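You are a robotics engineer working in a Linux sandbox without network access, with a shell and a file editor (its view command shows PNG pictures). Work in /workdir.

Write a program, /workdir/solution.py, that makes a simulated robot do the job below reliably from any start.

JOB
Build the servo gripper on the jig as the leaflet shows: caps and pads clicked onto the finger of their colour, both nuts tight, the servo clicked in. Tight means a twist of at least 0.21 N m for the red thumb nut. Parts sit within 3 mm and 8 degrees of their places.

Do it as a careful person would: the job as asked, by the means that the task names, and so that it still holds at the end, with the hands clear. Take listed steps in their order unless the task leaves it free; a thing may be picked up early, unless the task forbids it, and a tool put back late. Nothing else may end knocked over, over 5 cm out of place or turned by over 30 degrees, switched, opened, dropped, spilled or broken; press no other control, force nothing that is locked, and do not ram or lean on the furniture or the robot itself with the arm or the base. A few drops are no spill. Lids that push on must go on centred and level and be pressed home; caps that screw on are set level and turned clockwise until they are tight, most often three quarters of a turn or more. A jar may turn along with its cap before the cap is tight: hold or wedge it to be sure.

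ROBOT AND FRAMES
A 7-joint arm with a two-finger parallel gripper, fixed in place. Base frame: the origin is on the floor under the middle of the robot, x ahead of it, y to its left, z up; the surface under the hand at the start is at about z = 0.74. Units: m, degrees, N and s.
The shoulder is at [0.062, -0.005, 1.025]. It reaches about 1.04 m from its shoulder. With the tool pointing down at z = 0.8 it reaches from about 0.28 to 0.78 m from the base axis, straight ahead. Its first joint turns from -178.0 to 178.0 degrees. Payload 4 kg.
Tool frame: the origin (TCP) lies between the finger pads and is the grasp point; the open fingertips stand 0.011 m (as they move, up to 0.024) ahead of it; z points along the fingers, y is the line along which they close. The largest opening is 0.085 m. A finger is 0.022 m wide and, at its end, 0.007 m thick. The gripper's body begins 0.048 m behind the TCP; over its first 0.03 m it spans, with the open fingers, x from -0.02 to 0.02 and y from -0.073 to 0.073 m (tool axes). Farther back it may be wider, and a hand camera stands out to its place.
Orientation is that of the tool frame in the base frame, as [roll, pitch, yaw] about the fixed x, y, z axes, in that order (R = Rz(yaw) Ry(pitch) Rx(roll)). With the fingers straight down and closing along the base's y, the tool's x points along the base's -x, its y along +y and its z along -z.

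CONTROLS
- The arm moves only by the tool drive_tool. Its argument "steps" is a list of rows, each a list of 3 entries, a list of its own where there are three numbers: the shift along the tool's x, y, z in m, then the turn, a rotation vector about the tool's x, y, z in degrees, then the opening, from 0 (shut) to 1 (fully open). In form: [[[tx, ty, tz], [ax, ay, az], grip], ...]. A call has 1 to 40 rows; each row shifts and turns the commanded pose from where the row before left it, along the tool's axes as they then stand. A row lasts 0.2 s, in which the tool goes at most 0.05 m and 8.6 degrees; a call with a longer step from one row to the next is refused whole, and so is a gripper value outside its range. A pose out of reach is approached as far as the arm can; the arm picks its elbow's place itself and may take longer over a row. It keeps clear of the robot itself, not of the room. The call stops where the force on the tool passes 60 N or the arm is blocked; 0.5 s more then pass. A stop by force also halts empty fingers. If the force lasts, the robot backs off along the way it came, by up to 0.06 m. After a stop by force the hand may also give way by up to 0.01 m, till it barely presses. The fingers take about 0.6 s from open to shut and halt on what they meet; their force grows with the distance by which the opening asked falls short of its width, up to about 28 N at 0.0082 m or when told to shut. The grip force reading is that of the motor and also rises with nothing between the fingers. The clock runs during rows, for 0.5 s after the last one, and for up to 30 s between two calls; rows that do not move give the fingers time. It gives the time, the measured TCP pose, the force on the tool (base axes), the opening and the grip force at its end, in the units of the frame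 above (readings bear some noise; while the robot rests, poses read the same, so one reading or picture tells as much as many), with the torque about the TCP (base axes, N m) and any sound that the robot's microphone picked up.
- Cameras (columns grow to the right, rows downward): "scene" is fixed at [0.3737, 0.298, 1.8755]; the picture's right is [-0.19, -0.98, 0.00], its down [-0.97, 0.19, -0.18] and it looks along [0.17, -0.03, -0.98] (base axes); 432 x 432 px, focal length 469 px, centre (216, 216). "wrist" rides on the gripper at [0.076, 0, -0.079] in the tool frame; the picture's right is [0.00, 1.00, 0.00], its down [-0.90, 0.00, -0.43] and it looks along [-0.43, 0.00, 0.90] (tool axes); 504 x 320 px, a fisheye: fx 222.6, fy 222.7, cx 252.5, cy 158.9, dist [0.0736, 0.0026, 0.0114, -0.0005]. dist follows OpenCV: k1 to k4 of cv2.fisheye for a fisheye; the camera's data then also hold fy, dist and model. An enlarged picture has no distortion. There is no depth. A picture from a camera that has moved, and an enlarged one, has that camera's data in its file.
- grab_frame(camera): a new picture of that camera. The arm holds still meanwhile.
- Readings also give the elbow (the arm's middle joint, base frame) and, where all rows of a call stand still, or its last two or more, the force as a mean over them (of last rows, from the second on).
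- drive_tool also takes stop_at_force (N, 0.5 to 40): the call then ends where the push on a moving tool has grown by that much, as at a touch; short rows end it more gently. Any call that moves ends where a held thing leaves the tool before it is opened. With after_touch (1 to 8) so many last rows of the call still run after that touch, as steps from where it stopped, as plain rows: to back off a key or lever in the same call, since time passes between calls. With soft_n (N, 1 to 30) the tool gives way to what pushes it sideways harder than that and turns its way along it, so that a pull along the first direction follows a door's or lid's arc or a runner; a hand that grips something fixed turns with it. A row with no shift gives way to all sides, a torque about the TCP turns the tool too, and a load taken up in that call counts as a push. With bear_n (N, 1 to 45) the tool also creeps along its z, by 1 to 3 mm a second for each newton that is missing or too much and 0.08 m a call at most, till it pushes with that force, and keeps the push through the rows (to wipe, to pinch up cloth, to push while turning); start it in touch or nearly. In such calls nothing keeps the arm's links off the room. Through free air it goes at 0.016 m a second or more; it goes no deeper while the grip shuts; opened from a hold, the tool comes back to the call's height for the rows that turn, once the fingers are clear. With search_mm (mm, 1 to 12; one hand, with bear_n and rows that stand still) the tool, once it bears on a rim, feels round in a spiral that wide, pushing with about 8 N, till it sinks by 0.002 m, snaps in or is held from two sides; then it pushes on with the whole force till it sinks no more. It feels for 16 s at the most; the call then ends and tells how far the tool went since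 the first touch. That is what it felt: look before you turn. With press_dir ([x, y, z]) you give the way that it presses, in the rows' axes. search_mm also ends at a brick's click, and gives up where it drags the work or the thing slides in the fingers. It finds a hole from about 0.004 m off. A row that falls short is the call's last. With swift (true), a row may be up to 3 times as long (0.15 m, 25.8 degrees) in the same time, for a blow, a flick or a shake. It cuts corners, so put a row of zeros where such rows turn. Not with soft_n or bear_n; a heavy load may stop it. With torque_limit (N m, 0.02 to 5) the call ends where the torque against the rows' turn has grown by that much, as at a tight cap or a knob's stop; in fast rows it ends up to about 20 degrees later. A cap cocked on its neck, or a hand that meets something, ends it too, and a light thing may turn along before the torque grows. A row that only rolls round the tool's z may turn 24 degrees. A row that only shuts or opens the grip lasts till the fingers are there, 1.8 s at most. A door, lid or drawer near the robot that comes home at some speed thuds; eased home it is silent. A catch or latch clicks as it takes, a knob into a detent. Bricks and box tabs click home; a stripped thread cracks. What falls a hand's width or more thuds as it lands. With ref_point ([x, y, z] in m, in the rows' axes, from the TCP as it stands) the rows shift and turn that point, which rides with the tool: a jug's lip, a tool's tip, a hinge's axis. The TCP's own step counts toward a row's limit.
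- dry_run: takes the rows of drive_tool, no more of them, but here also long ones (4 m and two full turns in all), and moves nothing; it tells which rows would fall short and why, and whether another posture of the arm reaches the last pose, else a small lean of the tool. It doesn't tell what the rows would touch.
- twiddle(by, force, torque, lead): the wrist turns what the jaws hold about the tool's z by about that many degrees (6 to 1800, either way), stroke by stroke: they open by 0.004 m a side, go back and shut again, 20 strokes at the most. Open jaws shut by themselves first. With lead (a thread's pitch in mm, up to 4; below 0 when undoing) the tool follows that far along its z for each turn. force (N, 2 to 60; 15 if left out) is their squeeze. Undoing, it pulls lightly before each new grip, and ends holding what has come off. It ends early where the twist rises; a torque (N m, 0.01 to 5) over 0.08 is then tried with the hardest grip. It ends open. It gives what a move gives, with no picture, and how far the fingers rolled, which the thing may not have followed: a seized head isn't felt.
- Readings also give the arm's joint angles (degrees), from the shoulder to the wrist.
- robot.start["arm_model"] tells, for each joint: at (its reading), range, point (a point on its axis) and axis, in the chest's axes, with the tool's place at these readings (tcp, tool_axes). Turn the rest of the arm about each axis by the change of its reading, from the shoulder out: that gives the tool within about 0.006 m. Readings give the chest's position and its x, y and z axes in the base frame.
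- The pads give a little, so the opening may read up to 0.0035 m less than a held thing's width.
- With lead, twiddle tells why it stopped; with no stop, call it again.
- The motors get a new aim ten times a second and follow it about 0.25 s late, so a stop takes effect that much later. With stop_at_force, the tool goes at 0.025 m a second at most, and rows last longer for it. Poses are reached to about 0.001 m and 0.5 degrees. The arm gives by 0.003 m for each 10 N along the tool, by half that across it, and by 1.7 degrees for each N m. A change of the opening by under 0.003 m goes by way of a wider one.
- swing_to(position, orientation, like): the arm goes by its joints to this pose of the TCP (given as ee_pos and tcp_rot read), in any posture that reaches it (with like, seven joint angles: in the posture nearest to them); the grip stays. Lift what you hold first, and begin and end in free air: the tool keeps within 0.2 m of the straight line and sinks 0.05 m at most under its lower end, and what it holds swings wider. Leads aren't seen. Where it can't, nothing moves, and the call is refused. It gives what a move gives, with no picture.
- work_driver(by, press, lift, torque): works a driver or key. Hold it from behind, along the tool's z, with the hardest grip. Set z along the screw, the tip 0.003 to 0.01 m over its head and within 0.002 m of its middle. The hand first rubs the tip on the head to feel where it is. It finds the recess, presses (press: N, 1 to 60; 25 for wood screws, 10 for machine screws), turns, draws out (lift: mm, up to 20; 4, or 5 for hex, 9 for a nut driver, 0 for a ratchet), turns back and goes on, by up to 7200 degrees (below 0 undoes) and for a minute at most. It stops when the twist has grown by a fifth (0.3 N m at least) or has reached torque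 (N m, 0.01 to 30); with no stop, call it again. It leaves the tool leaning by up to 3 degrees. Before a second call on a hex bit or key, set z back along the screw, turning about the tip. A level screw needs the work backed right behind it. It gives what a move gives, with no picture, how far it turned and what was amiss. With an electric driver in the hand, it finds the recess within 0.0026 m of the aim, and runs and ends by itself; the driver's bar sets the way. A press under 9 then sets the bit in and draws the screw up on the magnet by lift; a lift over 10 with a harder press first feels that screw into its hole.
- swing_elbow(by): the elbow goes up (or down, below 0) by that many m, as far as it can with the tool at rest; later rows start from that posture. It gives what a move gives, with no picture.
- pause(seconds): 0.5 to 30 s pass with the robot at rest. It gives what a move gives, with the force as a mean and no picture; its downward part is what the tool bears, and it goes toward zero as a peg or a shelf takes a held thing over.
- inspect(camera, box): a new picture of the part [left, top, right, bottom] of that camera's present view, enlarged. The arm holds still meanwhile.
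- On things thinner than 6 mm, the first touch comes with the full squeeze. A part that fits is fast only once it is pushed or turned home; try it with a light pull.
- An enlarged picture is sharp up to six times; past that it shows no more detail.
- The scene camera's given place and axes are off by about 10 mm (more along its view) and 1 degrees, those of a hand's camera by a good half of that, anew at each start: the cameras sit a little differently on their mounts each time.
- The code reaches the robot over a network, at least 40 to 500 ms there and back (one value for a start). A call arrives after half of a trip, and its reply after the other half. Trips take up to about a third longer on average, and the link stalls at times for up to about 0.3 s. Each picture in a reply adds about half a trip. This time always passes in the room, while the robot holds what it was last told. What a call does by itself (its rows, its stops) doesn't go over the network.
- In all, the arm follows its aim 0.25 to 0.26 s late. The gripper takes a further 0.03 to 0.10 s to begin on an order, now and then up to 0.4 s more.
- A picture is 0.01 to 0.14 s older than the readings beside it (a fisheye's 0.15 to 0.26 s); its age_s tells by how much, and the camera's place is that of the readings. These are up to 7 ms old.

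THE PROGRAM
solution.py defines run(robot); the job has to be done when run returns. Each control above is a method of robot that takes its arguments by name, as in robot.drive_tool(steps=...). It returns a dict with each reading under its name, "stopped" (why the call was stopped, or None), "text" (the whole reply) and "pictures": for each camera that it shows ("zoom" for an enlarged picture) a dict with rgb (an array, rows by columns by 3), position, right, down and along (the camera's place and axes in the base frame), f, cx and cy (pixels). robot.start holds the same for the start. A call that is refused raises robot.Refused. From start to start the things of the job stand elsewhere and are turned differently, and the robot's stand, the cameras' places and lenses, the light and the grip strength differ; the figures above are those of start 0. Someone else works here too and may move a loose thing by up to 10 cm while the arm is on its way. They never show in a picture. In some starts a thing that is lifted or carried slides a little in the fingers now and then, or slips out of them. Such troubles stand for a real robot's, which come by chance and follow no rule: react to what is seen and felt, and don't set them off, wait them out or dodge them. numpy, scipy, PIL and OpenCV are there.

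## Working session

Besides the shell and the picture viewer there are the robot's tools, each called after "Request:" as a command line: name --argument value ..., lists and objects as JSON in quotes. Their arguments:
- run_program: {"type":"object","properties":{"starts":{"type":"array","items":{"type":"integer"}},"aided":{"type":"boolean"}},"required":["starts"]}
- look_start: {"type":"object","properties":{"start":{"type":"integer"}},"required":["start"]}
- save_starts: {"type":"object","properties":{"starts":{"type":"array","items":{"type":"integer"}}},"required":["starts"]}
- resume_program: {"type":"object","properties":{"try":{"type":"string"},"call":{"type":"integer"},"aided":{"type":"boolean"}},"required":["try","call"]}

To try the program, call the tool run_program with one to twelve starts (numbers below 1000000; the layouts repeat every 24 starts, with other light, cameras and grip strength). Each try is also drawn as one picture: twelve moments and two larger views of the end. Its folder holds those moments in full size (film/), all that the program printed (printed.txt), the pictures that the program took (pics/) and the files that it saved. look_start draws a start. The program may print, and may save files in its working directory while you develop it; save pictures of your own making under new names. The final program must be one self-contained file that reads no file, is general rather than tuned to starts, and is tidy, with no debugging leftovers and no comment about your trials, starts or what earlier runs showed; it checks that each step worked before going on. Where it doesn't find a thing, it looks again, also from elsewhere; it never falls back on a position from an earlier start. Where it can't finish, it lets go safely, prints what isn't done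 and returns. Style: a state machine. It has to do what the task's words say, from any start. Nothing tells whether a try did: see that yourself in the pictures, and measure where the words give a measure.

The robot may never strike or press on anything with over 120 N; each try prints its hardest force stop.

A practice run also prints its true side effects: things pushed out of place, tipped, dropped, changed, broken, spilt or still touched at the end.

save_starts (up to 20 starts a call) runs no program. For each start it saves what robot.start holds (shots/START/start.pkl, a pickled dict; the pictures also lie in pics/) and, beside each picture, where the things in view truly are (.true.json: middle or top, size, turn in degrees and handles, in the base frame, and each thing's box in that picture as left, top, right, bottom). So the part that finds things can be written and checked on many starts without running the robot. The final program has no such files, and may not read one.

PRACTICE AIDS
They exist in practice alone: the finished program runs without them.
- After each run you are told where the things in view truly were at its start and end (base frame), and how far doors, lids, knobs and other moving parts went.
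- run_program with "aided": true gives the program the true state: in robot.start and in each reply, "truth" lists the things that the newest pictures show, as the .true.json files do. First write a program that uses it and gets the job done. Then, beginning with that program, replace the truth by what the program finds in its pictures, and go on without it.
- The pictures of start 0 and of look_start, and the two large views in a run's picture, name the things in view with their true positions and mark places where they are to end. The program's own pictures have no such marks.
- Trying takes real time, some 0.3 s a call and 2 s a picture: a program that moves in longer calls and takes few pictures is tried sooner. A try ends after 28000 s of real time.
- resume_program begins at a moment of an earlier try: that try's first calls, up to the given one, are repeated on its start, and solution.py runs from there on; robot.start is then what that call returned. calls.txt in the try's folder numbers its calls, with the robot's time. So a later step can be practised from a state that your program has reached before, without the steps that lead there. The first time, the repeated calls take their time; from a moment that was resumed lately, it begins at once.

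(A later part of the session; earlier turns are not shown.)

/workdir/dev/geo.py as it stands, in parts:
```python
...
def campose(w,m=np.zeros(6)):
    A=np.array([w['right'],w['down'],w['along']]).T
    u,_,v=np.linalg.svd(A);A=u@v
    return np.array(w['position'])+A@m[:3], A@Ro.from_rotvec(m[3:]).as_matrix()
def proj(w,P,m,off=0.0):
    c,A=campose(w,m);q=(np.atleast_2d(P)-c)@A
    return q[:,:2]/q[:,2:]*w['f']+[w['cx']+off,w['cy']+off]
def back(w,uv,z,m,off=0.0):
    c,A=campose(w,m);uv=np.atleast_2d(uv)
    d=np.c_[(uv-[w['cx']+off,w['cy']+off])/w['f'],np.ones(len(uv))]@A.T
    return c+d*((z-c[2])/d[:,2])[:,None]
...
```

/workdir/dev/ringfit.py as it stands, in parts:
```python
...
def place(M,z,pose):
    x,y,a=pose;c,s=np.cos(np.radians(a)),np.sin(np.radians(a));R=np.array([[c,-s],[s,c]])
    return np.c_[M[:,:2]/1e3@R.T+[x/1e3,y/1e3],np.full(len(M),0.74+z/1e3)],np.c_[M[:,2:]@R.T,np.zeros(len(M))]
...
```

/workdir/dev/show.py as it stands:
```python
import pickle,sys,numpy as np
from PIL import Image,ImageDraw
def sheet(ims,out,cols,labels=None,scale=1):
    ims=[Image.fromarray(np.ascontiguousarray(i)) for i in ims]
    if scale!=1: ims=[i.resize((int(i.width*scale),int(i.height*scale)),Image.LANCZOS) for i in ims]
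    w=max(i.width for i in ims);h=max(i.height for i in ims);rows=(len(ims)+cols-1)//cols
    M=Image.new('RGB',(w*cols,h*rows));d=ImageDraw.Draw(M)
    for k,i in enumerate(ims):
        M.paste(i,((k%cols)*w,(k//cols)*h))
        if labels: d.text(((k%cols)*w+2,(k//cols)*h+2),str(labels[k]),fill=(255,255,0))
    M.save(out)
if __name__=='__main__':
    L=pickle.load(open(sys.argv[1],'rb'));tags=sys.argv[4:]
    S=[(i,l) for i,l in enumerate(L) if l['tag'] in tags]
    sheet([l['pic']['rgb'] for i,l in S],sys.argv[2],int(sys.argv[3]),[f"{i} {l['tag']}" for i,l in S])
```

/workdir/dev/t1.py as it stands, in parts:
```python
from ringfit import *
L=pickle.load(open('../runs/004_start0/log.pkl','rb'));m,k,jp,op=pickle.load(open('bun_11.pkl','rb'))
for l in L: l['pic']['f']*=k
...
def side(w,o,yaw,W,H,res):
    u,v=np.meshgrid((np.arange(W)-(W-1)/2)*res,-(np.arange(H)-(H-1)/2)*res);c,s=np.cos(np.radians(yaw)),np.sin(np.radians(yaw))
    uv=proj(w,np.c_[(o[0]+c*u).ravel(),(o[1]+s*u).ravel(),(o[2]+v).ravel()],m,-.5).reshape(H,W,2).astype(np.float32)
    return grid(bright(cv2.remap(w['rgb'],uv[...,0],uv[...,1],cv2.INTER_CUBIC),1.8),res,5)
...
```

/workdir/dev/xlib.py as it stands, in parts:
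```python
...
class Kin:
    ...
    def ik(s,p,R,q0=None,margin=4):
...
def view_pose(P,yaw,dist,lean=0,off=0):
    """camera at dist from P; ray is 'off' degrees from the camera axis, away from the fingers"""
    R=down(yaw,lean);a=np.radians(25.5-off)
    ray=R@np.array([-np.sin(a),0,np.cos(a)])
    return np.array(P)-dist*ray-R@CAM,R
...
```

```bash
cd /workdir; cat $(ls -d runs/* | tail -1)/printed.txt
```

```text
swung [-0.4  0.   0.1] [16.  38.9 -1.5 89.   1.2 52.1 -3. ] 9.8
 step [30.  0.  0.] err [1.3 0.5 0.4] [-0.   0.1 -0.1] [0.1, 0.1, 0.8] 10.7
 step [-30.   0.   0.] err [0.9 3.1 0.1] [-0.  -0.2 -0.1] [0.1, 0.5, 0.1] 11.5
 step [ 0. 30.  0.] err [-0.1  1.6  0.4] [-0.1 -0.1 -0.1] [0.6, -0.5, -0.2] 12.4
 step [  0. -30.   0.] err [0.9 2.  0.4] [ 0.  -0.1 -0. ] [-0.9, 0.7, -0.2] 13.3
 step [ 0.  0. 30.] err [-1.7  0.8 -0.3] [ 0.  -0.1 -0.1] [-0.4, 0.3, -0.4] 14.2
 step [  0.   0. -30.] err [-1.9  1.7  0.9] [-0.1 -0.1 -0.1] [-0.2, -0.5, 0.0] 15.0
 step [30.  0.  0.] err [0.3 2.7 1.1] [-0.   0.1 -0.1] [1.1, -0.6, -0.6] 15.9
 step [-30.   0.   0.] err [0.3 1.5 1.8] [-0.  -0.2 -0.1] [0.3, 0.7, 0.9] 16.7
 step [ 0. 30.  0.] err [ 1.7 -0.6  1.3] [-0.1 -0.1 -0.2] [-0.6, -0.5, -0.6] 17.6
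 step [  0. -30.   0.] err [ 0.7 -0.1  3.8] [ 0.1 -0.1 -0.1] [-0.7, 0.4, 0.0] 18.4
 step [ 0.  0. 30.] err [-0.4  0.4  2.6] [ 0.  -0.1 -0.1] [-0.6, -0.3, -0.7] 19.3
 step [  0.   0. -30.] err [-1.8  2.   3.6] [-0.1 -0.1 -0.1] [-0.4, 1.0, 0.1] 20.2
rest step [0. 0. 0.] err [-1.9  1.6  3.4] [ 0.  -0.1 -0.1] [0.0, -0.6, -0.1] 22.0
slow step [30.  0.  0.] err [-0.9  0.7  1.3] [ 0.   0.  -0.1] [0.7, -0.8, 1.2] 23.9
slow step [-30.   0.   0.] err [-0.7  0.4  0.8] [-0.1 -0.1 -0.1] [0.2, -0.1, 0.0] 25.7
slow step [ 0. 30.  0.] err [-0.3 -0.1 -0.2] [-0.1 -0.1 -0.1] [0.2, 0.1, -0.2] 27.6
slow step [  0. -30.   0.] err [-0.1 -0.8 -0.8] [ 0.  -0.1 -0.1] [-0.1, -0.2, -0.7] 29.5
slow step [ 0.  0. 30.] err [ 0.2 -0.1  1. ] [ 0.  -0.1 -0.1] [1.3, -0.3, 0.5] 31.4
slow step [  0.   0. -30.] err [ 0.4  1.5 -0.9] [-0.1 -0.  -0.1] [-0.5, 0.1, -0.2] 33.2
tail step [30.  0.  0.] err [-0.7 -0.6  0.4] [ 0.  -0.1 -0.1] [0.5, -0.4, 0.2] 35.4
tail step [-30.   0.   0.] err [-2.2 -1.6  0.5] [ 0.  -0.1 -0.1] [-0.2, 1.1, -0.6] 37.5
tail step [ 0. 30.  0.] err [-0.4  0.1  1.6] [ 0.  -0.1 -0.1] [0.8, 0.9, -0.3] 39.5
tail step [  0. -30.   0.] err [-0.4  0.6  0.6] [ 0.  -0.1 -0.1] [0.2, 0.3, 0.7] 41.6
tail step [ 0.  0. 30.] err [-1.   0.4  2. ] [ 0.  -0.1 -0.1] [0.2, -0.4, -0.1] 43.7
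tail step [  0.   0. -30.] err [-2.4  0.5  1.2] [ 0.  -0.1 -0.1] [0.2, 0.2, 0.3] 45.7
down step [ 0.  0. -2.] err [-1.1  0.5  1.1] [ 0.  -0.1 -0.1] [0.1, 0.4, -0.3] 46.6
down step [ 0.  0. -2.] err [ 0.1 -0.7  1.3] [-0.1 -0.1 -0.1] [-0.1, -0.7, 0.3] 47.4
down step [ 0.  0. -2.] err [ 0.  -1.   0.7] [ 0.   0.  -0.1] [0.1, -0.2, 0.0] 48.3
down step [ 0.  0. -2.] err [ 0.2 -0.7 -0.6] [ 0.   0.  -0.1] [-0.1, -0.2, -0.2] 49.1
down step [ 0.  0. -2.] err [-0.8 -0.6  0.5] [ 0.  -0.1 -0.1] [1.0, 0.0, 0.2] 50.0
down step [ 0.  0. -2.] err [ 0.3 -0.6  0.6] [ 0.  -0.1 -0.1] [-0.3, 0.8, 0.1] 50.9
down step [ 0.  0. -2.] err [ 0.3 -0.1  1.4] [-0.1 -0.1 -0.1] [0.5, 0.1, 0.1] 51.8
down step [ 0.  0. -2.] err [-0.3 -0.1  0. ] [ 0.  -0.1 -0.1] [0.2, 0.5, -0.3] 52.6
down step [ 0.  0. -2.] err [-0.2  0.   1.1] [ 0.  -0.1 -0.1] [0.0, 0.2, 0.1] 53.5
down step [ 0.  0. -2.] err [ 0.  -0.1  0.4] [ 0.   0.  -0.1] [-0.1, -0.2, 0.0] 54.3
guard step [ 0.  0. -2.] err [-0.1  1.   0.4] [-0.1 -0.1 -0.1] [-1.3, 0.7, -1.3] 55.2
guard step [ 0.  0. -2.] err [0.1 0.8 0.4] [ 0.  -0.1 -0.1] [-0.1, -0.6, -0.3] 56.1
guard step [ 0.  0. -2.] err [-0.2 -0.2  0.3] [ 0.  -0.1 -0.1] [0.2, 0.2, -0.4] 57.0
guard step [ 0.  0. -2.] err [-0.4 -0.2 -0.2] [ 0.  -0.1 -0.1] [0.0, -0.2, 0.3] 57.8
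guard step [ 0.  0. -2.] err [-0.4 -0.3 -1.3] [ 0.   0.  -0.1] [-0.6, 0.5, -0.5] 58.7
guard step [ 0.  0. -2.] err [ 0.1 -0.3  0.1] [ 0.  -0.1 -0.1] [0.2, 0.6, 0.3] 59.6
NEW step [ 1.9 -2.   9.6] err [ 0.6 -1.3  1. ] [ 0.  -0.1 -0.1] [-0.4, -0.2, -0.5] 60.6
   corr step [-0.4  0.9 -0.7] err [ 0.2 -0.6 -0.4] [-0.1 -0.1 -0.1] [0.1, 0.1, -0.2] 61.5
        miss [-0.2  0.3 -1.1]
   corr step [ 0.1 -0.2  0.8] err [ 0.1 -0.3  0.2] [ 0.  -0.1 -0.1] [-0.3, -0.1, 0.3] 62.3
        miss [-0.2  0.4  0.3]
   corr step [ 0.1 -0.3 -0.2] err [-0.  -0.1  0.2] [ 0.  -0.1 -0.1] [0.5, -0.2, -0.1] 63.2
        miss [-0.2  0.4  0.1]
   corr step [ 0.1 -0.3 -0.1] err [ 0.9 -0.1 -1.1] [ 0.   0.  -0.1] [-1.5, 0.1, 0.6] 64.1
        miss [ 0.8  0.1 -1.3]
   corr step [-0.6 -0.1  0.9] err [ 0.2  0.1 -0.6] [ 0.  -0.1 -0.1] [-0.1, 1.0, -0.1] 64.9
        miss [-0.4  0.3  0.1]
NEW step [ 1.6 -8.   5.4] err [ 0.1 -0.1 -0.2] [ 0.  -0.1 -0.1] [-0.1, 0.0, -0.1] 66.0
   corr step [-0.1  0.1  0.1] err [-0.  -0.2  0.5] [ 0.  -0.1 -0.1] [0.6, 0.1, -0.4] 66.8
        miss [-0.2 -0.1  0.6]
   corr step [ 0.1  0.1 -0.5] err [-0.1 -0.4 -0.3] [ 0.  -0.1 -0.1] [0.2, 0.2, -0.4] 67.7
        miss [-0.1 -0.2 -0.7]
   corr step [0.  0.2 0.5] err [-0.1 -0.4  0.5] [ 0.  -0.1 -0.1] [-0.2, 0.2, 0.2] 68.6
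        miss [-0.1 -0.1  0.6]
   corr step [ 0.   0.1 -0.5] err [0.2 0.4 1.1] [-0.1 -0.1 -0.1] [-0.6, 0.9, -0.4] 69.5
        miss [0.2 0.8 0.7]
   corr step [-0.2 -0.5 -0.5] err [ 0.2 -0.3  0.3] [ 0.  -0.1 -0.1] [0.1, 0.4, -0.8] 70.3
        miss [ 0.  -0.4 -0.6]
NEW step [ 19.6  14.2 -10.6] err [ 0.3 -0.3 -0.4] [-0.1 -0.  -0.1] [-0.1, -0.1, 1.0] 71.4
   corr step [-0.2  0.2  0.3] err [ 0.3 -0.7 -0.4] [ 0.  -0.1 -0.1] [0.2, -0.4, 0.1] 72.3
        miss [ 0.1 -0.5 -0.1]
   corr step [-0.1  0.3  0.1] err [ 0.6  0.1 -0.4] [-0.1 -0.1 -0.1] [0.5, -0.2, 0.0] 73.1
        miss [ 0.3  0.6 -0. ]
   corr step [-0.2 -0.4  0. ] err [-0.8 -0.4  0.5] [ 0.  -0.1 -0.1] [0.3, 0.9, -0.6] 74.0
        miss [-1.3 -0.3  0.9]
   corr step [ 0.9  0.2 -0.6] err [-0.4 -0.6 -0. ] [ 0.  -0.1 -0.1] [-0.1, 0.3, 0.2] 74.8
        miss [-0.  -0.3 -0.2]
   corr step [0.  0.2 0.2] err [-0.5 -0.8 -0.2] [ 0.  -0.1 -0.1] [0.3, 0.3, 0.0] 75.7
        miss [-0.1 -0.3 -0.2]
NEW step [-19.   -9.3   0.6] err [ 0.7 -0.5 -0.6] [ 0.1 -0.2 -0.1] [0.6, -0.2, 0.5] 76.8
   corr step [-0.5  0.4  0.4] err [ 0.1 -0.4 -1.2] [ 0.  -0.1 -0.1] [0.5, -0.3, 0.1] 77.7
        miss [-0.4 -0.  -0.8]
   corr step [0.3 0.  0.6] err [ 0.2 -0.3 -0.6] [ 0.  -0.1 -0.1] [0.0, -0.2, 0.7] 78.6
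        miss [-0.1  0.1  0.4]
   corr step [ 0.  -0.1 -0.3] err [ 0.1 -0.2 -0.4] [ 0.  -0.1 -0.1] [0.2, 0.0, 0.2] 79.5
        miss [-0.1  0.1  0.3]
   corr step [ 0.  -0.1 -0.2] err [ 0.1 -0.1 -0.2] [ 0.  -0.1 -0.1] [-0.2, 0.0, -0.4] 80.3
        miss [-0.1  0.1  0.3]
   corr step [ 0.  -0.1 -0.2] err [ 0.  -0.1 -0. ] [ 0.  -0.1 -0.1] [0.3, 0.1, -0.3] 81.2
        miss [-0.1  0.1  0.3]
68.51048135757446
```

```bash
cd /workdir/dev; cat > t2.py <<'EOF'
from xlib import *
st=pickle.load(open('../shots/0/start.pkl','rb'));k=Kin(st)
L=pickle.load(open('../runs/004_start0/log.pkl','rb'))
src=open('../runs/004_start0/solution.py').read()
things=eval(src[src.index('things={')+7:src.index('    for n,(P,h)')])
C=[]
J=np.array([0.607,0.152,0.745])
for yaw,lean,dist,off in [(15,0,0.3,10),(105,0,0.3,10),(170,0,0.3,10),(-75,0,0.3,10),(-140,0,0.3,10),(15,-20,0.3,10),(60,15,0.26,10)]:
    p,R=view_pose(J,yaw,dist,lean,off)
    if k.ik(p,R) is not None: C.append((p,R))
for n,(P,h) in things.items():
    P=np.array(P);az=np.degrees(np.arctan2(P[1],P[0]-.06));d=0.2 if h>0.06 else 0.17
    for dy,lean,off in [(0,0,25),(90,0,5),(170,0,0),(-90,0,0),(170,-25,0),(-100,-25,0)]:
        p,R=view_pose(P,az+dy,d+(0.03 if lean else 0),lean,off)
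        if p[2]<0.81: p[2]=0.81
        if k.ik(p,R) is not None: C.append((p,R))
print(len(C),len(L))
A=[];b=[];E=[];RR=[]
for (p,R),l in zip(C,L):
    w=l['pic'];Ac=np.array([w['right'],w['down'],w['along']])
    A.append(np.c_[R,np.eye(3)]);b.append(w['position']-p);E.append(l['p']-p);RR.append(Ro.from_matrix(R.T@Ac.T@CAMR).as_rotvec(degrees=True))
A=np.vstack(A);b=np.concatenate(b);x=np.linalg.lstsq(A,b,rcond=None)[0];r=(A@x-b).reshape(-1,3)*1e3
print(x*1e3,r.std(0),'ee-cmd',np.mean(E,0)*1e3,np.std(E,0)*1e3,'rot',np.mean(RR,0),np.std(RR,0))
for i in range(0,75,3): print(L[i]['tag'],C[i][0].round(2),(-r[i]).round(1),(E[i]*1e3).round(1),RR[i].round(2))
# leaflet
from geo import *
m,kk,jp,op=pickle.load(open('bun_11.pkl','rb'))
L=pickle.load(open('../runs/005_start0/log.pkl','rb'))
w=L[34]['pic'];s=1/.75
uv=(np.array([[852,555],[1015,571],[822,391],[1060,402]])-[756,378])*s
B=back(w,uv[:2],0.742,m,-.5);print('bottom',B,np.linalg.norm(B[0]-B[1]))
e=(B[1]-B[0])/np.linalg.norm(B[1]-B[0]);n=np.array([-e[1],e[0],0])
f=lambda x:(proj(w,B+n*x[0]+[0,0,x[1]],m,-.5)-uv[2:]).ravel()
sol=least_squares(f,[.1,.25]);print(sol.x,sol.fun,np.hypot(*sol.x),np.degrees(np.arctan2(sol.x[1],sol.x[0])))
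EOF
python3 t2.py
```

```text
75 75
[ 76.5743   0.0934 -77.6398  -0.2924   0.4386   1.3217] [0.5541 1.3522 0.3066] ee-cmd [ 0.0187  0.1638 -0.0326] [0.4869 1.374  0.3231] rot [ 0.0237 -0.0195  0.0684] [0.1401 0.1394 0.1596]
jig [0.61 0.15 0.95] [ 0.  -0.1  0. ] [-0.1 -0.1 -0.2] [-0.13  0.13  0.18]
jig [0.61 0.15 0.95] [ 0.5 -0.3 -0.3] [ 0.2 -0.   0. ] [ 0.22 -0.09 -0.23]
palm [0.46 0.29 0.87] [-0.  -0.3  0.5] [0.4 0.  0.4] [ 0.09  0.27 -0.18]
palm [0.53 0.32 0.85] [ 0.   0.1 -0.1] [-0.4  0.1 -0. ] [ 0.2  -0.04 -0.16]
ofinger [ 0.43 -0.    0.87] [ 0.4 -0.   0. ] [0.5 0.2 0.2] [ 0.25  0.04 -0.08]
ofinger [ 0.5  -0.01  0.85] [ 0.1 -0.1 -0.1] [-0.1  0.   0.1] [ 0.23 -0.06 -0.1 ]
ogear [0.64 0.02 0.83] [ 0.1 -0.3  0.6] [0.2 0.  0.5] [0.14 0.09 0.17]
ogear [0.72 0.02 0.82] [ 0.2 -0.2  0.2] [ 0.2 -0.1  0.3] [ 0.25 -0.07 -0.07]
link [ 0.58 -0.08  0.83] [-0.2  0.2  0.1] [-0.3 -0.1 -0.3] [0.07 0.13 0.  ]
link [ 0.65 -0.09  0.82] [ 0.6 -0.1 -0.1] [-0.1  0.   0.2] [ 0.23 -0.19 -0.17]
pinion [ 0.47 -0.18  0.84] [-0.1  0.2  0.2] [-0.1  0.6  0.1] [-0.03  0.15  0.34]
pinion [ 0.54 -0.2   0.82] [ 0.1 -0.  -0.6] [ 0.1 -0.1 -0.2] [ 0.11 -0.22  0.  ]
nut [ 0.48 -0.12  0.83] [-0.1 -0.1 -0.6] [-0.1 -0.1 -0.4] [ 0.18 -0.11  0.03]
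nut [ 0.55 -0.14  0.82] [0.1 0.  0.1] [-0.2  0.1 -0.1] [ 0.24 -0.11 -0.15]
cover [0.51 0.39 0.87] [-0.1 -0.7  0.3] [-0.2 -0.2  0. ] [0.13 0.12 0.25]
cover [0.57 0.43 0.85] [ 0.1 -0.1  0.2] [-0.2 -0.   0.2] [ 0.18 -0.02 -0.18]
spacer [ 0.53 -0.03  0.84] [-0.3  0.8  0.1] [-0.1  0.5 -0.2] [-0.13  0.17  0.03]
spacer [ 0.61 -0.03  0.82] [-0.3 -0.4 -0. ] [-0.  -0.4  0.1] [ 0.19 -0.01  0.08]
cap [ 0.38 -0.09  0.84] [-0.6 -0.5  0.2] [-0.2  0.1  0.1] [0.25 0.16 0.25]
cap [ 0.45 -0.1   0.82] [-0.5  0.1 -0.1] [-0.3  0.  -0.2] [ 0.27 -0.05  0.12]
pad [0.47 0.24 0.83] [-0.3 -0.1  0.1] [-0.4 -0.  -0.2] [-0.08 -0.07  0.17]
pad [0.42 0.23 0.84] [-0.3 -0.9  0. ] [-0.3 -0.5  0.2] [-0.12 -0.06  0.21]
servo [ 0.71 -0.08  0.84] [0.2 0.  0. ] [ 0.  -0.2  0.4] [-0.07 -0.09  0.27]
servo [ 0.67 -0.05  0.85] [-0.7 -0.4  0.8] [-0.4 -0.1  0.3] [-0.06  0.11  0.14]
ggear [0.68 0.4  0.83] [-0.9 -0.3  0. ] [-0.5  0.  -0.1] [ 0.   -0.05  0.21]
bottom [[0.8784 0.4647 0.742 ]
 [0.8251 0.0432 0.742 ]] 0.4247784945051014
[0.1525 0.2615] [-0.2399 -0.2189 -0.4621  0.1278] 0.30277165438499065 59.749046790785236
```

```bash
mkdir -p /workdir/src && cd /workdir/src && cat > a_base.py <<'EOF'
"""Builds the servo gripper on its jig.

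The hand camera finds the jig and is calibrated on the jig's printed outlines. Each part is then
found by its colour and shape, gripped, measured in the fingers, lowered onto its pins under force
control and checked in place. A state machine (class Builder) leads through these steps.

Lengths are in mm and angles in degrees; poses are 4 x 4 matrices. The jig's frame lies on the jig's
top, under the middle of the palm, with x toward the orange finger and y toward the fingertips.
"""
from dataclasses import dataclass, field

import cv2
import numpy as np
from scipy import ndimage
from scipy.optimize import least_squares
from scipy.spatial.transform import Rotation

TABLE_Z = 740.0


# ---------------------------------------------------------------- geometry

def frame(position=(0, 0, 0), rotation=np.eye(3)):
    pose = np.eye(4)
    pose[:3, :3], pose[:3, 3] = rotation, position
    return pose


def turn(*vector):
    return Rotation.from_rotvec(np.array(vector, float), degrees=True).as_matrix()


def turn_of(rotation):
    return Rotation.from_matrix(rotation[:3, :3]).as_rotvec(degrees=True)


def flat(x, y, z, yaw=0.0):
    return frame((x, y, z), turn(0, 0, yaw))


def nudge(step):
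    """The pose of a shift and a rotation vector, given as six numbers."""
    return frame(step[:3], turn(*step[3:6]))


def raised(pose, height):
    return flat(0, 0, height) @ pose


def inverse(pose):
    return frame(-pose[:3, :3].T @ pose[:3, 3], pose[:3, :3].T)


def carry(pose, points):
    return np.asarray(points, float) @ pose[:3, :3].T + pose[:3, 3]


def wrap(angle, period=360.0):
    return (angle + period / 2) % period - period / 2


def heading(vector):
    return np.degrees(np.arctan2(vector[1], vector[0]))


def direction(angle):
    return np.stack([np.cos(np.radians(angle)), np.sin(np.radians(angle))], -1)


def yaw_of(pose):
    return heading(pose[:2, 0])


def tilt_of(pose):
    return np.degrees(np.arccos(np.clip(abs(pose[2, 2]), 0, 1)))


def apart(a, b):
    """The distance between two poses, seen from above."""
    return np.linalg.norm(a[:2, 3] - b[:2, 3])


def at_height(points, z):
    return np.c_[points, np.full(len(points), float(z))]


def pointing_down(yaw, lean=0.0):
    """Tool axes with the camera toward yaw; a lean tips the fingers that way too."""
    return turn(0, 0, yaw) @ np.diag([1.0, -1.0, -1.0]) @ turn(0, lean, 0)


def tool_yaw(pose):
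    return heading(pose[:2, 1]) + 90


def arc(centre, radius, start, end, step=10):
    count = int(np.ceil(abs(end - start) / step)) + 1
    return np.asarray(centre, float) + radius * direction(np.linspace(start, end, count))


def circle(centre, radius):
    return arc(centre, radius, 0, 360)[:-1]


def box(centre, half_x, half_y, radius=0.0):
    corners = [(1, 1), (-1, 1), (-1, -1), (1, -1)]
    if radius == 0:
        return np.array(corners) * (half_x, half_y) + np.asarray(centre, float)
    inner = np.array(corners) * (half_x - radius, half_y - radius) + centre
    return np.vstack([arc(c, radius, 90 * i, 90 * i + 90) for i, c in enumerate(inner)])


def band(spine, radius):
    """The outline, counter-clockwise, of all that lies within radius of a polyline."""
    outline = []
    for line in (np.array(spine, float), np.array(spine, float)[::-1]):
        sides = [heading(b - a) - 90 for a, b in zip(line, line[1:])]
        for joint, before, after in zip(line[1:], sides, sides[1:]):
            bend = wrap(after - before)
            if bend > 0:
                outline.append(arc(joint, radius, before, before + bend))
            else:
                outline.append([joint + radius / np.cos(np.radians(bend / 2)) * direction(before + bend / 2)])
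        outline.append(arc(line[-1], radius, sides[-1], sides[-1] + 180))
    return np.vstack(outline)


def mirrored(outline):
    return (np.asarray(outline, float) * (-1, 1))[::-1]


def along(outline, z, spacing):
    """Evenly spaced points of a counter-clockwise outline and their outward normals, corners left out."""
    loop = np.vstack([outline, outline[:1]])
    length = np.r_[0, np.cumsum(np.linalg.norm(np.diff(loop, axis=0), axis=1))]
    places = np.linspace(0, length[-1], max(8, int(length[-1] / spacing)), endpoint=False) + spacing / 2
    before, points, after = (np.stack([np.interp((places + d) % length[-1], length, loop[:, k]) for k in (0, 1)], 1)
                             for d in (-0.5, 0, 0.5))
    chord = after - before
    span = np.linalg.norm(chord, axis=1)
    normals = np.c_[chord[:, 1], -chord[:, 0]] / span[:, None]
    return at_height(points, z)[span > 0.985], at_height(normals, 0)[span > 0.985]

EOF
cat > c_arm.py <<'EOF'

# ---------------------------------------------------------------- the arm

FULL_OPENING = 85.0


class Trouble(Exception):
    """A step can't go on as planned."""


def tip_depth(gap):
    """How far the fingertips stand ahead of the TCP at this opening."""
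    return 24.3 - 57 * (1 - np.sqrt(1 - ((gap / 2 - 6) / 57) ** 2))


class Kinematics:
    """The arm's joints, to tell beforehand which poses are in easy reach."""

    def __init__(self, start):
        model = start["arm_model"]
        chest = frame(1000 * np.array(start["chest position"]), np.array(start["chest axes"]).T)
        self.zero = np.array(model["at"])
        self.limits = np.array(model["range"])
        self.points = carry(chest, 1000 * np.array(model["point"]))
        self.axes = np.array(model["axis"]) @ chest[:3, :3].T
        self.axes /= np.linalg.norm(self.axes, axis=1)[:, None]
        self.tool = chest @ frame(1000 * np.array(model["tcp"]), np.array(model["tool_axes"]).T)
        self.shoulder = np.r_[self.points[0, :2], self.points[1, 2]]
        self.hand_length = np.linalg.norm(self.tool[:3, 3] - self.points[5])
        upper, fore = np.linalg.norm(np.diff(self.points[[1, 3, 5]], axis=0), axis=1)
        self.span = [np.sqrt(upper ** 2 + fore ** 2 + 2 * upper * fore * np.cos(np.radians(bend)))
                     for bend in (self.limits[3, 1] - 8, self.limits[3, 0] + 20)]

    def azimuth(self, position):
        return heading(position[:2] - self.shoulder[:2])

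    def radius(self, position):
        return np.linalg.norm(position[:2] - self.shoulder[:2])

    def twist(self, pose):
        """How far the camera's side of the hand is turned from facing outward."""
        return wrap(tool_yaw(pose) - self.azimuth(pose[:3, 3]))

    def in_span(self, pose):
        wrist = pose[:3, 3] - self.hand_length * pose[:3, 2]
        return self.span[0] < np.linalg.norm(wrist - self.shoulder) < self.span[1]

    def forward(self, angles):
        pose, points, axes = np.eye(4), [], []
        turns = Rotation.from_rotvec(self.axes * (angles - self.zero)[:, None], degrees=True).as_matrix()
        for point, axis, rotation in zip(self.points, self.axes, turns):
            points.append(carry(pose, point))
            axes.append(pose[:3, :3] @ axis)
            pose = pose @ frame(point - rotation @ point, rotation)
        return pose @ self.tool, np.array(points), np.array(axes)

    def posture(self, pose):
        """Joint angles with the elbow up that reach the pose, or None."""
        if not self.in_span(pose):
            return None
        low, high = self.limits[:, 0] + 5, self.limits[:, 1] - 5
        angles = np.clip([self.azimuth(pose[:3, 3]), 45, 0, 70, 0, 60, self.twist(pose)], low, high)
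        for _ in range(40):
            reached, points, axes = self.forward(angles)
            error = np.r_[pose[:3, 3] - reached[:3, 3], 300 * np.radians(turn_of(pose @ inverse(reached)))]
            if np.linalg.norm(error) < 1:
                return angles
            jacobian = np.r_[np.cross(axes, reached[:3, 3] - points).T, 300 * axes.T]
            step = np.degrees(jacobian.T @ np.linalg.solve(jacobian @ jacobian.T + 100 * np.eye(6), error))
            angles = np.clip(angles + step * min(1, 20 / np.abs(step).max()), low, high)
        return None


class Arm:
    """Moves the tool to poses of the base frame, keeping track of the pose last commanded."""

    def __init__(self, robot):
        self.robot = robot
        self.model = Kinematics(robot.start)
        self.opening = FULL_OPENING
        self.note(robot.start)
        self.aim = self.pose.copy()
        self.twist = self.model.twist(self.aim)

    def note(self, reply):
        rotation = Rotation.from_euler("xyz", reply["tcp_rot"], degrees=True).as_matrix()
        self.pose = frame(1000 * np.array(reply["ee_pos"]), rotation)
        self.force = np.array(reply["ft_force"])
        self.gap = 1000 * reply["finger_gap"]
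        self.joints = np.array(reply["joint angles"])
        self.text = reply["text"]
        return reply

    def set_aim(self, pose):
        self.aim = pose.copy()
        self.twist += wrap(self.model.twist(pose) - self.twist)

    def call(self, control, **arguments):
        """Runs a control that moves the tool by itself."""
        reply = self.note(getattr(self.robot, control)(**arguments))
        self.set_aim(self.pose)
        return reply

    def rest(self, seconds=0.5):
        self.note(self.robot.pause(seconds=seconds))

    def swing(self, pose):
        """Goes through free air to the pose, in a posture with the elbow up."""
        posture = self.model.posture(pose)
        if posture is None:
            return False
        angles = Rotation.from_matrix(pose[:3, :3]).as_euler("xyz", degrees=True)
        try:
            reply = self.call("swing_to", position=(pose[:3, 3] / 1000).tolist(), orientation=angles.tolist(),
                              like=posture.tolist())
        except self.robot.Refused:
            return False
        self.twist = self.model.twist(self.pose)
        if reply["stopped"] or np.linalg.norm(self.pose[:3, 3] - pose[:3, 3]) > 3:
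            return False
        self.set_aim(pose)
        return True

    def line(self, start, goal, step=40.0, angle=8.0, ease=0):
        """Poses from start to goal; the hand turns the way that keeps its last joint in range."""
        twist = self.twist + wrap(self.model.twist(start) - self.twist)
        end = twist + wrap(self.model.twist(goal) - twist)
        if abs(end) > 195:
            end = wrap(end)
        spin = end - twist + wrap(self.model.azimuth(goal[:3, 3]) - self.model.azimuth(start[:3, 3]))
        bend = turn_of(start[:3, :3].T @ turn(0, 0, -spin) @ goal[:3, :3])
        shift = goal[:3, 3] - start[:3, 3]
        rows = max(np.linalg.norm(shift) / step, np.hypot(spin, 1.2 * np.linalg.norm(bend)) / angle, 1e-3)
        slowing = 0.5 ** np.arange(1, ease + 1)
        speeds = np.r_[np.ones(int(np.ceil(max(0, rows - slowing.sum())))), slowing]
        return [frame(start[:3, 3] + s * shift, turn(0, 0, s * spin) @ start[:3, :3] @ turn(*s * bend))
                for s in np.cumsum(speeds) / speeds.sum()]

    def follow(self, poses, **options):
        """Runs through the poses, one a row. Returns why the arm stopped, or None."""
        for first in range(0, len(poses), 40):
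            part = [self.aim] + poses[first:first + 40]
            steps = [inverse(a) @ b for a, b in zip(part, part[1:])]
            rows = [[(s[:3, 3] / 1000).tolist(), turn_of(s).tolist(), self.opening / FULL_OPENING] for s in steps]
            reply = self.note(self.robot.drive_tool(steps=rows, **options))
            stopped = reply["stopped"] or ("out of reach" if "out of reach" in reply["text"] else None)
            if stopped:
                self.resume(part, "now lies on the row's line" in stopped)
                return stopped
            for pose in part[1:]:
                self.set_aim(pose)
        return None

    def resume(self, poses, on_line):
        """After a stop, works out where the commanded pose has come to lie."""
        places = np.array([p[:3, 3] for p in poses])
        steps = np.diff(places, axis=0)
        share = ((self.pose[:3, 3] - places[:-1]) * steps).sum(1) / ((steps ** 2).sum(1) + 1e-9)
        nearest = places[:-1] + np.clip(share, 0, 1)[:, None] * steps
        turned = [np.linalg.norm(turn_of(inverse(p) @ self.pose)) for p in poses[1:]]
        row = np.argmin(np.linalg.norm(nearest - self.pose[:3, 3], axis=1) + turned)
        for pose in poses[:row + 1]:
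            self.set_aim(pose)
        self.set_aim(frame(nearest[row], poses[row + 1][:3, :3]) if on_line else self.pose)

    def move(self, goal, step=40.0, ease=2, **options):
        return self.follow(self.line(self.aim, goal, step, ease=ease), **options)

    def feel(self, goal, force, step=3.0):
        """Goes slowly toward the goal and stops at a touch."""
        return self.move(goal, step, 0, stop_at_force=force)

    def grip(self, opening):
        self.opening = float(np.clip(opening, 0, FULL_OPENING))
        return self.follow([self.aim])

EOF
cat > d_cam.py <<'EOF'

# ---------------------------------------------------------------- the hand camera

def given_pose(picture):
    axes = np.array([picture["right"], picture["down"], picture["along"]]).T
    return frame(1000 * np.array(picture["position"]), Rotation.from_matrix(axes).as_matrix())


def hand_hulls(gap):
    """Convex point sets, in the tool's frame, that enclose the fingers and the hand's body."""
    tip, half = tip_depth(gap), gap / 2
    pad = [(x, y, z) for x in (-11, 11) for y, z in ((half, tip), (half + 7, tip), (half + 8, tip - 16),
                                                     (half, tip - 38), (half + 20, tip - 38))]
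    links = [(x, y, z) for x in (-20, 20) for y, z in ((half, tip - 40), (half + 32, tip - 40),
                                                       (5, -50), (74, -50), (5, -70), (74, -70))]
    body = [(x, y, z) for x in (-38, 38) for y in (-45, 45) for z in (-50, -70)]
    return [np.array(points, float) * (1, side, 1) for points in (pad, links) for side in (1, -1)] + [np.array(body)]


class View:
    """An enlarged picture, with the camera's corrected pose and that of the tool."""

    def __init__(self, picture, camera):
        self.rgb = np.asarray(picture["rgb"], np.float32)
        self.shape = self.rgb.shape[:2]
        self.given = given_pose(picture)
        self.given_focal = picture["f"]
        self.centre = np.array([picture["cx"], picture["cy"]]) - 0.5
        self.tool = self.given @ inverse(camera.mount)
        self.gap = camera.arm.gap
        self.correct(camera.error)

    def correct(self, error):
        self.pose = self.given @ nudge(error)
        self.eye = self.pose[:3, 3]
        self.focal = self.given_focal * (1 + error[6] / 100)

    def project(self, points):
        local = (np.asarray(points, float) - self.eye) @ self.pose[:3, :3]
        return local[..., :2] / np.maximum(local[..., 2:], 1) * self.focal + self.centre

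    def ground(self, pixels, z):
        """Where the rays of these pixels meet the height z."""
        pixels = np.atleast_2d(pixels)
        rays = at_height((pixels - self.centre) / self.focal, 1) @ self.pose[:3, :3].T
        return self.eye + rays * ((z - self.eye[2]) / np.minimum(rays[:, 2], -0.05))[:, None]

    def scale(self, point):
        """Pixels per mm at a point."""
        return self.focal / max(1, (point - self.eye) @ self.pose[:3, 2])

    def holds(self, pixels, margin=0):
        return ((pixels >= margin) & (pixels <= np.array(self.shape[::-1]) - 1 - margin)).all(-1)

    def sample(self, image, pixels, outside=0):
        pixels = np.asarray(pixels, np.float32)
        return cv2.remap(image, pixels[..., 0], pixels[..., 1], cv2.INTER_LINEAR, borderValue=[outside] * 3)

    def pick(self, mask, pixels):
        """The mask at these pixels; False outside the picture."""
        column, row = np.clip(np.rint(pixels), 0, np.array(self.shape[::-1]) - 1).astype(int).T
        return mask[row, column] & self.holds(pixels)

    def paint(self, hulls, grow=0):
        """The mask of some convex point sets."""
        mask = np.zeros(self.shape, np.uint8)
        for points in hulls:
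            pixels = np.clip(np.rint(self.project(points)), -20000, 20000).astype(np.int32)
            cv2.fillConvexPoly(mask, cv2.convexHull(pixels), 1)
        return grown(mask, grow)

    def hand(self, grow=0):
        return self.paint([carry(self.tool, hull) for hull in hand_hulls(self.gap)], grow)

    def profiles(self, image, points, normals, reach):
        """Image values across the edges through the points, every half pixel up to reach on either side."""
        pixels = self.project(points)
        ways = self.project(points + 0.1 * normals[:, 1]) - pixels
        ways /= np.linalg.norm(ways, axis=1)[:, None] + 1e-9
        across = np.c_[ways[:, 1], -ways[:, 0]]
        across *= np.where(((self.project(points + 0.1 * normals[:, 0]) - pixels) * across).sum(1) < 0, -1, 1)[:, None]
        offsets = np.arange(-round(2 * reach), round(2 * reach) + 1) / 2
        grid = pixels[:, None] + offsets[:, None] * across[:, None]
        values = sum(self.sample(image, grid + side * ways[:, None]) for side in (-1, 0, 1)) / 3
        return pixels, across, offsets, values, self.holds(grid, 1).all(1)


def grown(mask, pixels):
    size = 2 * int(round(abs(pixels))) + 1
    kernel = cv2.getStructuringElement(cv2.MORPH_ELLIPSE, (size, size))
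    return (cv2.dilate if pixels > 0 else cv2.erode)(mask.astype(np.uint8), kernel) > 0


def peaks(strength, offsets, weights=1.0):
    """For each profile: the offset of its best peak, and that peak's strength (0 if there is none)."""
    middle = strength[:, 1:-1]
    tops = np.where((middle >= strength[:, :-2]) & (middle > strength[:, 2:]), middle, 0)
    best = np.argmax(tops * (weights * np.ones_like(strength))[:, 1:-1], 1)
    rows = np.arange(len(best))
    a, b, c = (strength[rows, best + k] for k in range(3))
    return offsets[best + 1] + np.clip(0.25 * (a - c) / (a - 2 * b + c - 1e-9), -0.5, 0.5), tops[rows, best]


class Camera:
    """The hand camera. error: its true pose against the given one, and its focal error in per cent."""

    def __init__(self, robot, arm):
        self.robot, self.arm = robot, arm
        self.lens = robot.start["pictures"]["wrist"]
        self.mounts = [inverse(arm.pose) @ given_pose(self.lens)]
        self.mount = self.mounts[0]
        self.error = np.zeros(7)

    def average_mount(self, view):
        self.mounts.append(inverse(self.arm.pose) @ view.given)
        rotation = Rotation.from_matrix([m[:3, :3] for m in self.mounts[1:]]).mean().as_matrix()
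        self.mount = frame(np.mean([m[:3, 3] for m in self.mounts[1:]], 0), rotation)

    def enlarge(self, corners):
        reply = self.robot.inspect(camera="wrist", box=[int(c) for c in corners])
        return View(reply["pictures"]["zoom"], self)

    def wide(self, half_width):
        """A picture of what lies clear of the fingers."""
        middle = self.lens["cx"]
        return self.enlarge([middle - half_width, 0, middle + half_width, self.lens["cy"] + 45])

    def look(self, points):
        """A picture that takes in the points."""
        local = carry(inverse(self.arm.pose @ self.mount @ nudge(self.error)), points)
        radius = np.linalg.norm(local[:, :2], axis=1) + 1e-9
        angle = np.arctan2(radius, local[:, 2])
        bent = angle * (1 + sum(k * angle ** (2 * i + 2) for i, k in enumerate(self.lens["dist"])))
        pixels = local[:, :2] * (self.lens["f"] * bent / radius)[:, None] + (self.lens["cx"], self.lens["cy"])
        size = np.array(self.lens["rgb"].shape[1::-1])
        middle = np.clip((pixels.min(0) + pixels.max(0)) / 2, 40, size - 40)
        half = np.clip(np.abs(pixels - middle).max(0), 40, 190)
        return self.enlarge(np.r_[np.maximum(middle - half, 0), np.minimum(middle + half, size)])

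    def pose_to_see(self, point, distance, yaw, lean=0.0, slant=20.0):
        """The tool pose that has the point at a distance from the camera, slant degrees off the tool's axis."""
        rotation = pointing_down(yaw, lean)
        ray = np.array([-np.sin(np.radians(slant)), 0, np.cos(np.radians(slant))])
        return frame(point - rotation @ (distance * ray + self.mount[:3, 3]), rotation)

EOF
cat > e_jig.py <<'EOF'

# ---------------------------------------------------------------- the jig and the camera's calibration

def greenness(rgb):
    level = np.log(rgb + 6)
    return level[..., 1] - (level[..., 0] + level[..., 2]) / 2


def jig_lines(spacing=5.0):
    finger = band(FINGER_SPINE + FINGER_ORIGIN, 12)
    lines = [along(outline, 0, spacing) for outline in (box((0, 0), 30, 95, 10), finger, mirrored(finger))]
    points, normals = (np.vstack(part) for part in zip(*lines))
    return points, np.stack([normals, np.cross((0, 0, 1), normals)], 1)


def jig_guesses(view):
    """Poses of pale patches that have the jig's size and the green table around them, the best first."""
    cell, size = 5.0, 240
    middle = view.ground(np.array(view.shape) / 2, TABLE_Z)[0, :2]
    places = (np.stack(np.meshgrid(np.arange(size), np.arange(size)), -1) - size / 2) * cell + middle
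    pixels = view.project(np.dstack([places, np.full((size, size), TABLE_Z + JIG_HEIGHT)]))
    colours = view.sample(cv2.GaussianBlur(view.rgb, (0, 0), 1), pixels)
    seen = (view.holds(pixels) & (view.sample(view.hand(12).astype(np.float32), pixels) < 0.5)).astype(np.float32)
    green = np.clip(greenness(colours), -0.1, 0.2) * seen
    outline = JIG_PLATE - JIG_PLATE.mean(0)
    scores, yaws = [], np.arange(0, 180, 4)
    for yaw in yaws:
        plate = np.zeros((85, 85), np.uint8)
        cv2.fillConvexPoly(plate, np.rint(outline @ turn(0, 0, yaw)[:2, :2].T / cell + 42).astype(np.int32), 1)
        means = []
        for zone in (grown(plate, -1) & ~grown(plate, -6), grown(plate, 6) & ~grown(plate, 1), grown(plate, -6)):
            kernel = zone.astype(np.float32) / zone.sum()
            share = cv2.filter2D(seen, -1, kernel, borderType=cv2.BORDER_CONSTANT)
            mean = cv2.filter2D(green, -1, kernel, borderType=cv2.BORDER_CONSTANT) / np.maximum(share, 0.5)
            means.append(np.where(share > 0.5, mean, np.nan))
        scores.append(np.nan_to_num(means[1] - np.maximum(means[0], means[2]), nan=-1))
    best, turned = np.max(scores, 0), yaws[np.argmax(scores, 0)]
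    guesses = []
    while best.max() > 0.03 and len(guesses) < 2:
        spot = np.unravel_index(best.argmax(), best.shape)
        guesses.append(flat(*places[spot], TABLE_Z + JIG_HEIGHT, turned[spot]))
        best[np.linalg.norm(places - places[spot], axis=2) < 120] = -1
    return guesses


def line_strength(view):
    level = np.log(view.rgb.min(2) + 10)
    ridge = cv2.morphologyEx(cv2.GaussianBlur(level, (0, 0), 0.7), cv2.MORPH_BLACKHAT, np.ones((7, 7), np.uint8))
    return np.clip(ridge, 0, 0.12) * ~view.hand(8)


def match_jig(view, guess, reach=24, angle=8):
    """The pose near the guess at which the printed outlines match the picture best."""
    points, _ = jig_lines(8.0)
    strength = cv2.GaussianBlur(line_strength(view).astype(np.float32), (0, 0), 1.2 * view.scale(guess[:3, 3]))
    shifts = np.array([(x, y, 0) for x in range(-reach, reach + 1, 2) for y in range(-reach, reach + 1, 2)])
    best = (-1, guess)
    for yaw in range(-angle, angle + 1):
        pose = guess @ flat(0, 0, 0, yaw)
        scores = np.sqrt(view.sample(strength, view.project(carry(pose, points) + shifts[:, None])) + 1e-4).mean(1)
        if scores.max() > best[0]:
            best = (scores.max(), flat(*shifts[scores.argmax()]) @ pose)
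    return best


def find_lines(view, pose, reach):
    """The printed lines near where the pose has them: model points, their pixels and the pixels' normals."""
    points, normals = jig_lines()
    scale = view.scale(pose[:3, 3])
    pixels, across, offsets, values, inside = view.profiles(
        np.log(view.rgb.sum(2) + 30), carry(pose, points), normals @ pose[:3, :3].T, reach * scale + 5)
    width = 2 * max(1.2, 0.6 * scale)
    ridge = ndimage.gaussian_filter1d(values, width, axis=1, order=2, mode="nearest", truncate=6) * width ** 2
    offset, strength = peaks(ridge[:, 8:-8], offsets[8:-8])
    inside &= ~view.pick(view.hand(10), pixels)
    good = inside & (strength > max(0.004, 0.25 * np.median(strength[inside]) if inside.any() else 0))
    return points[good], (pixels + offset[:, None] * across)[good], across[good], inside.sum()


def line_misses(view, pose, lines):
    points, pixels, across, _ = lines
    return ((view.project(carry(pose, points)) - pixels) * across).sum(1) / view.scale(pose[:3, 3])


def trace_jig(view, guess):
    """Follows the printed lines in one picture, whatever the camera's error. None if they aren't there."""
    pose = match_jig(view, guess)[1]
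    for reach in (5, 3, 1.5, 1.5):
        lines = find_lines(view, pose, reach)
        if len(lines[0]) < 60:
            return None
        fit = least_squares(lambda x: np.r_[line_misses(view, pose @ nudge(x), lines), 0.02 * x], np.zeros(6),
                            loss="cauchy", f_scale=reach / 4)
        pose = pose @ nudge(fit.x)
    close = np.abs(line_misses(view, pose, lines)) < 0.5
    return (pose, lines) if close.sum() > 0.7 * lines[3] else None


def calibrate(views, traces, jig):
    """The camera's error and the jig's pose that fit the lines of all views, and the median miss."""
    def misses(x):
        pose = jig @ flat(*x[7:])
        for view in views:
            view.correct(x[:7])
        lines = [line_misses(view, pose, trace) for view, trace in zip(views, traces)]
        return np.concatenate(lines + [0.03 * x[:3], 0.3 * x[3:6], 1.0 * x[6:7], [0.3 * (pose[2, 3] - jig[2, 3])]])

    fit = least_squares(misses, np.zeros(11), loss="soft_l1", f_scale=0.5)
    fit = least_squares(misses, fit.x, loss="cauchy", f_scale=0.25)
    return fit.x[:7], jig @ flat(*fit.x[7:]), np.median(np.abs(misses(fit.x)))

EOF
cat > b_parts.py <<'EOF'

JIG_HEIGHT = 8.0
JIG_PLATE = box((0, 30), 105, 135)
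FINGER_ORIGIN = np.array([79.3, 22.5])
FINGER_SPINE = np.array([(0, 0), (0, 50), (-34, 98), (-34, 124)], float)
EOF
cd /workdir; cat > build.sh <<'EOF'
#!/bin/bash
# usage: build.sh [extra files appended after the sources]
cd /workdir; cat src/[a-z]_*.py "$@" > solution.py; python3 -c "import ast;ast.parse(open('solution.py').read())"
EOF
chmod +x build.sh; cat > dev/collect.py <<'EOF'

import pickle,time
def run(robot):
    t0=time.time();log=[]
    ins=robot.inspect
    class R:
        start=robot.start;Refused=robot.Refused
        def __getattr__(s,n): return getattr(robot,n)
        def inspect(s,**k):
            o=ins(**k);log.append(dict(pic=o['pictures']['zoom'],pose=arm.pose,gap=arm.gap,tag=tag));return o
    rb=R();arm=Arm(rb);cam=Camera(rb,arm);M=arm.model;az0=M.azimuth(arm.pose[:3,3]);tag='search'
    def say(s): print(s,arm.joints,round(time.time()-t0,1),arm.text.split('\n')[0])
    jig=None
    for da in (0,-45,45,-90,90):
        az=az0+da;T=frame(np.r_[M.shoulder[:2]+380*direction(az),1040],pointing_down(az,20))
        ok=arm.swing(T) if da==0 else arm.move(T)
        say(f'search {ok}');v=cam.wide(190)
        for g in jig_guesses(v):
            if g[:2,1]@direction(M.azimuth(g[:3,3]))<0: g=g@flat(0,0,0,180)
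            a=M.azimuth(g[:3,3]);print('guess',g[:3,3],yaw_of(g),a,M.radius(g[:3,3]))
            r=arm.move(cam.pose_to_see(g[:3,3],300,a,0,12),ease=3);say(f'over {r}');arm.rest();tag='cal'
            v=cam.look(carry(g,at_height(box((0,0),110,140),0)))
            for gg in (g,g@flat(0,0,0,180)):
                tr=trace_jig(v,gg@flat(0,-30,0))
                if tr: jig=flat(*tr[0][:2,3],748,yaw_of(tr[0]));break
            if jig is not None: break
        if jig is not None: break
    views,traces=[v],[tr[1]];cam.average_mount(v)
    C=carry(jig,(0,30,0));a=M.azimuth(C)
    for tw,lean,d,sl,c,h in ((110,0,260,15,30,125),(0,30,270,20,30,125),(-110,0,260,15,30,125),(-60,0,150,30,60,70),(0,-12,280,20,30,125)):
        T=cam.pose_to_see(carry(jig,(0,c,0)),d,a+tw,lean,sl)
        if M.posture(T) is None: print('no posture',tw,lean);continue
        r=arm.move(T,ease=3);arm.rest();say(f'cal {r}')
        v=cam.look(carry(jig,at_height(box((0,c),min(h,95),h),0)));cam.average_mount(v)
        tr=trace_jig(v,jig);print('  trace',None if tr is None else (len(tr[1][0]),tr[1][3]),v.focal)
        if tr: views.append(v);traces.append(tr[1])
    cam.error,jig,miss=calibrate(views,traces,jig)
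    print('CAL',cam.error.round(2),jig[:3,3].round(2),round(yaw_of(jig),2),round(miss,3),cam.mount[:3,3].round(2))
    tag='survey'
    for x,y in ((0,170),(-290,170),(-290,-50),(270,-50),(270,170)):
        P=carry(jig,(x,y,-8));a=M.azimuth(P)
        for lean in (5,15,25,35,45):
            T=cam.pose_to_see(P,340,a,lean,8)
            if M.posture(T) is not None and M.radius(T[:3,3])<620: break
        r=arm.move(T);say(f'survey {lean} {r}');cam.wide(145)
    pickle.dump(dict(log=log,error=cam.error,mount=cam.mount,jig=jig,start={k:v for k,v in robot.start.items()}),open('log.pkl','wb'))
EOF
./build.sh dev/collect.py
```

```text
(no output)
```

Request:
run_program --starts '[0]'

```text
start 0: the program ran to its end; ended at 58 s after 30 calls; force stops 0; side effects: none; picture: runs/007_start0/film.png
truly, at the start (base frame, m): black palm plate middle [0.524, 0.331, 0.759], turned -77.0 degrees; orange finger middle [0.503, -0.003, 0.754], turned -93.0 degrees; orange gear arm middle [0.719, 0.017, 0.745], turned 7.0 degrees; white link middle [0.65, -0.093, 0.745], turned -99.0 degrees; green finger middle [0.612, 0.562, 0.754], turned -94.0 degrees; green gear arm middle [0.73, 0.421, 0.745], turned -143.0 degrees; white link middle [0.79, 0.548, 0.745], turned 115.0 degrees; brass pinion middle [0.535, -0.206, 0.749], turned -95.0 degrees; blue cover plate middle [0.565, 0.437, 0.747], turned -85.0 degrees; metal spacer middle [0.732, -0.114, 0.746], turned -107.0 degrees; metal spacer middle [0.61, -0.032, 0.746], turned -174.0 degrees; orange retaining cap middle [0.628, 0.017, 0.747], turned 168.0 degrees; orange retaining cap middle [0.451, -0.105, 0.747], turned 32.0 degrees; orange fingertip pad middle [0.464, 0.25, 0.75], turned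 -45.0 degrees; green retaining cap middle [0.427, -0.149, 0.747], turned 113.0 degrees; green retaining cap middle [0.829, -0.116, 0.747], turned 62.0 degrees
truly, at the end (base frame, m): black palm plate middle [0.524, 0.331, 0.759], turned -77.0 degrees; orange finger middle [0.503, -0.003, 0.754], turned -93.0 degrees; orange gear arm middle [0.719, 0.017, 0.745], turned 7.0 degrees; white link middle [0.65, -0.093, 0.745], turned -99.0 degrees; green finger middle [0.612, 0.562, 0.754], turned -94.0 degrees; green gear arm middle [0.73, 0.421, 0.745], turned -143.0 degrees; white link middle [0.79, 0.548, 0.745], turned 115.0 degrees; brass pinion middle [0.535, -0.206, 0.749], turned -95.0 degrees; blue cover plate middle [0.565, 0.437, 0.747], turned -85.0 degrees; metal spacer middle [0.732, -0.114, 0.746], turned -107.0 degrees; metal spacer middle [0.61, -0.032, 0.746], turned -174.0 degrees; orange retaining cap middle [0.628, 0.017, 0.747], turned 168.0 degrees; orange retaining cap middle [0.451, -0.105, 0.747], turned 32.0 degrees; orange fingertip pad middle [0.464, 0.25, 0.75], turned -45.0 degrees; green retaining cap middle [0.427, -0.149, 0.747], turned 113.0 degrees; green retaining cap middle [0.829, -0.116, 0.747], turned 62.0 degrees
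search True [  4.8  -2.9   9.1 114.2   0.7  48.6  -0.4] 5.7 clock: 8.8
guess [933.66479806 168.15002184 748.        ] -8.0 10.902067789719993 889.7226117108073
over out of reach [  8.6  67.4   6.6   2.5  -6.2 103.8  -2. ] 14.8 clock: 15.2
guess [613.66479806 163.15002184 748.        ] -88.00000000000003 16.43062377296207 577.2374856289874
over None [18.3 37.8  3.9 67.8 -2.5 74.4  2. ] 20.8 clock: 19.8
cal None [  5.3  44.9 -22.4  66.4  16.6  71.6 100. ] 28.4 clock: 26.7
  trace (231, np.int64(231)) 351.4
cal None [ 21.1  21.    5.7 119.9 -14.7   9.5  14.7] 34.3 clock: 32.5
  trace (231, np.int64(231)) 438.1
cal None [ 41.7  49.6  52.3  68.3 -38.   78.7 -86.3] 40.6 clock: 38.2
  trace (231, np.int64(231)) 429.0
cal None [ 33.5  57.5  37.4  68.9 -34.6  64.4 -37.6] 46.3 clock: 42.7
  trace None 337.1
no posture 0 -12
CAL [ -0.24   5.99 -14.34  -0.06   0.22  -0.48  -0.1 ] [585.25 169.93 747.99] -89.84 0.06 [ 7.621e+01 -3.000e-02 -7.896e+01]
survey 25 None [ 31.8  26.4  26.4  97.  -22.3  35.5  18.7] 51.5 clock: 46.2
survey 45 None [ 26.8  34.   -9.7 111.5 -26.4 -11.6  28.6] 55.3 clock: 48.5
survey 5 None [48.8 40.  10.2 58.8 -6.9 76.7  4.1] 59.0 clock: 51.2
survey 5 None [ 11.4  17.1  31.1  98.6 -10.6  62.   10.9] 63.8 clock: 55.1
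survey 15 None [  7.5  34.3  28.   75.8 -19.5  59.2  13.9] 67.0 clock: 57.2
```

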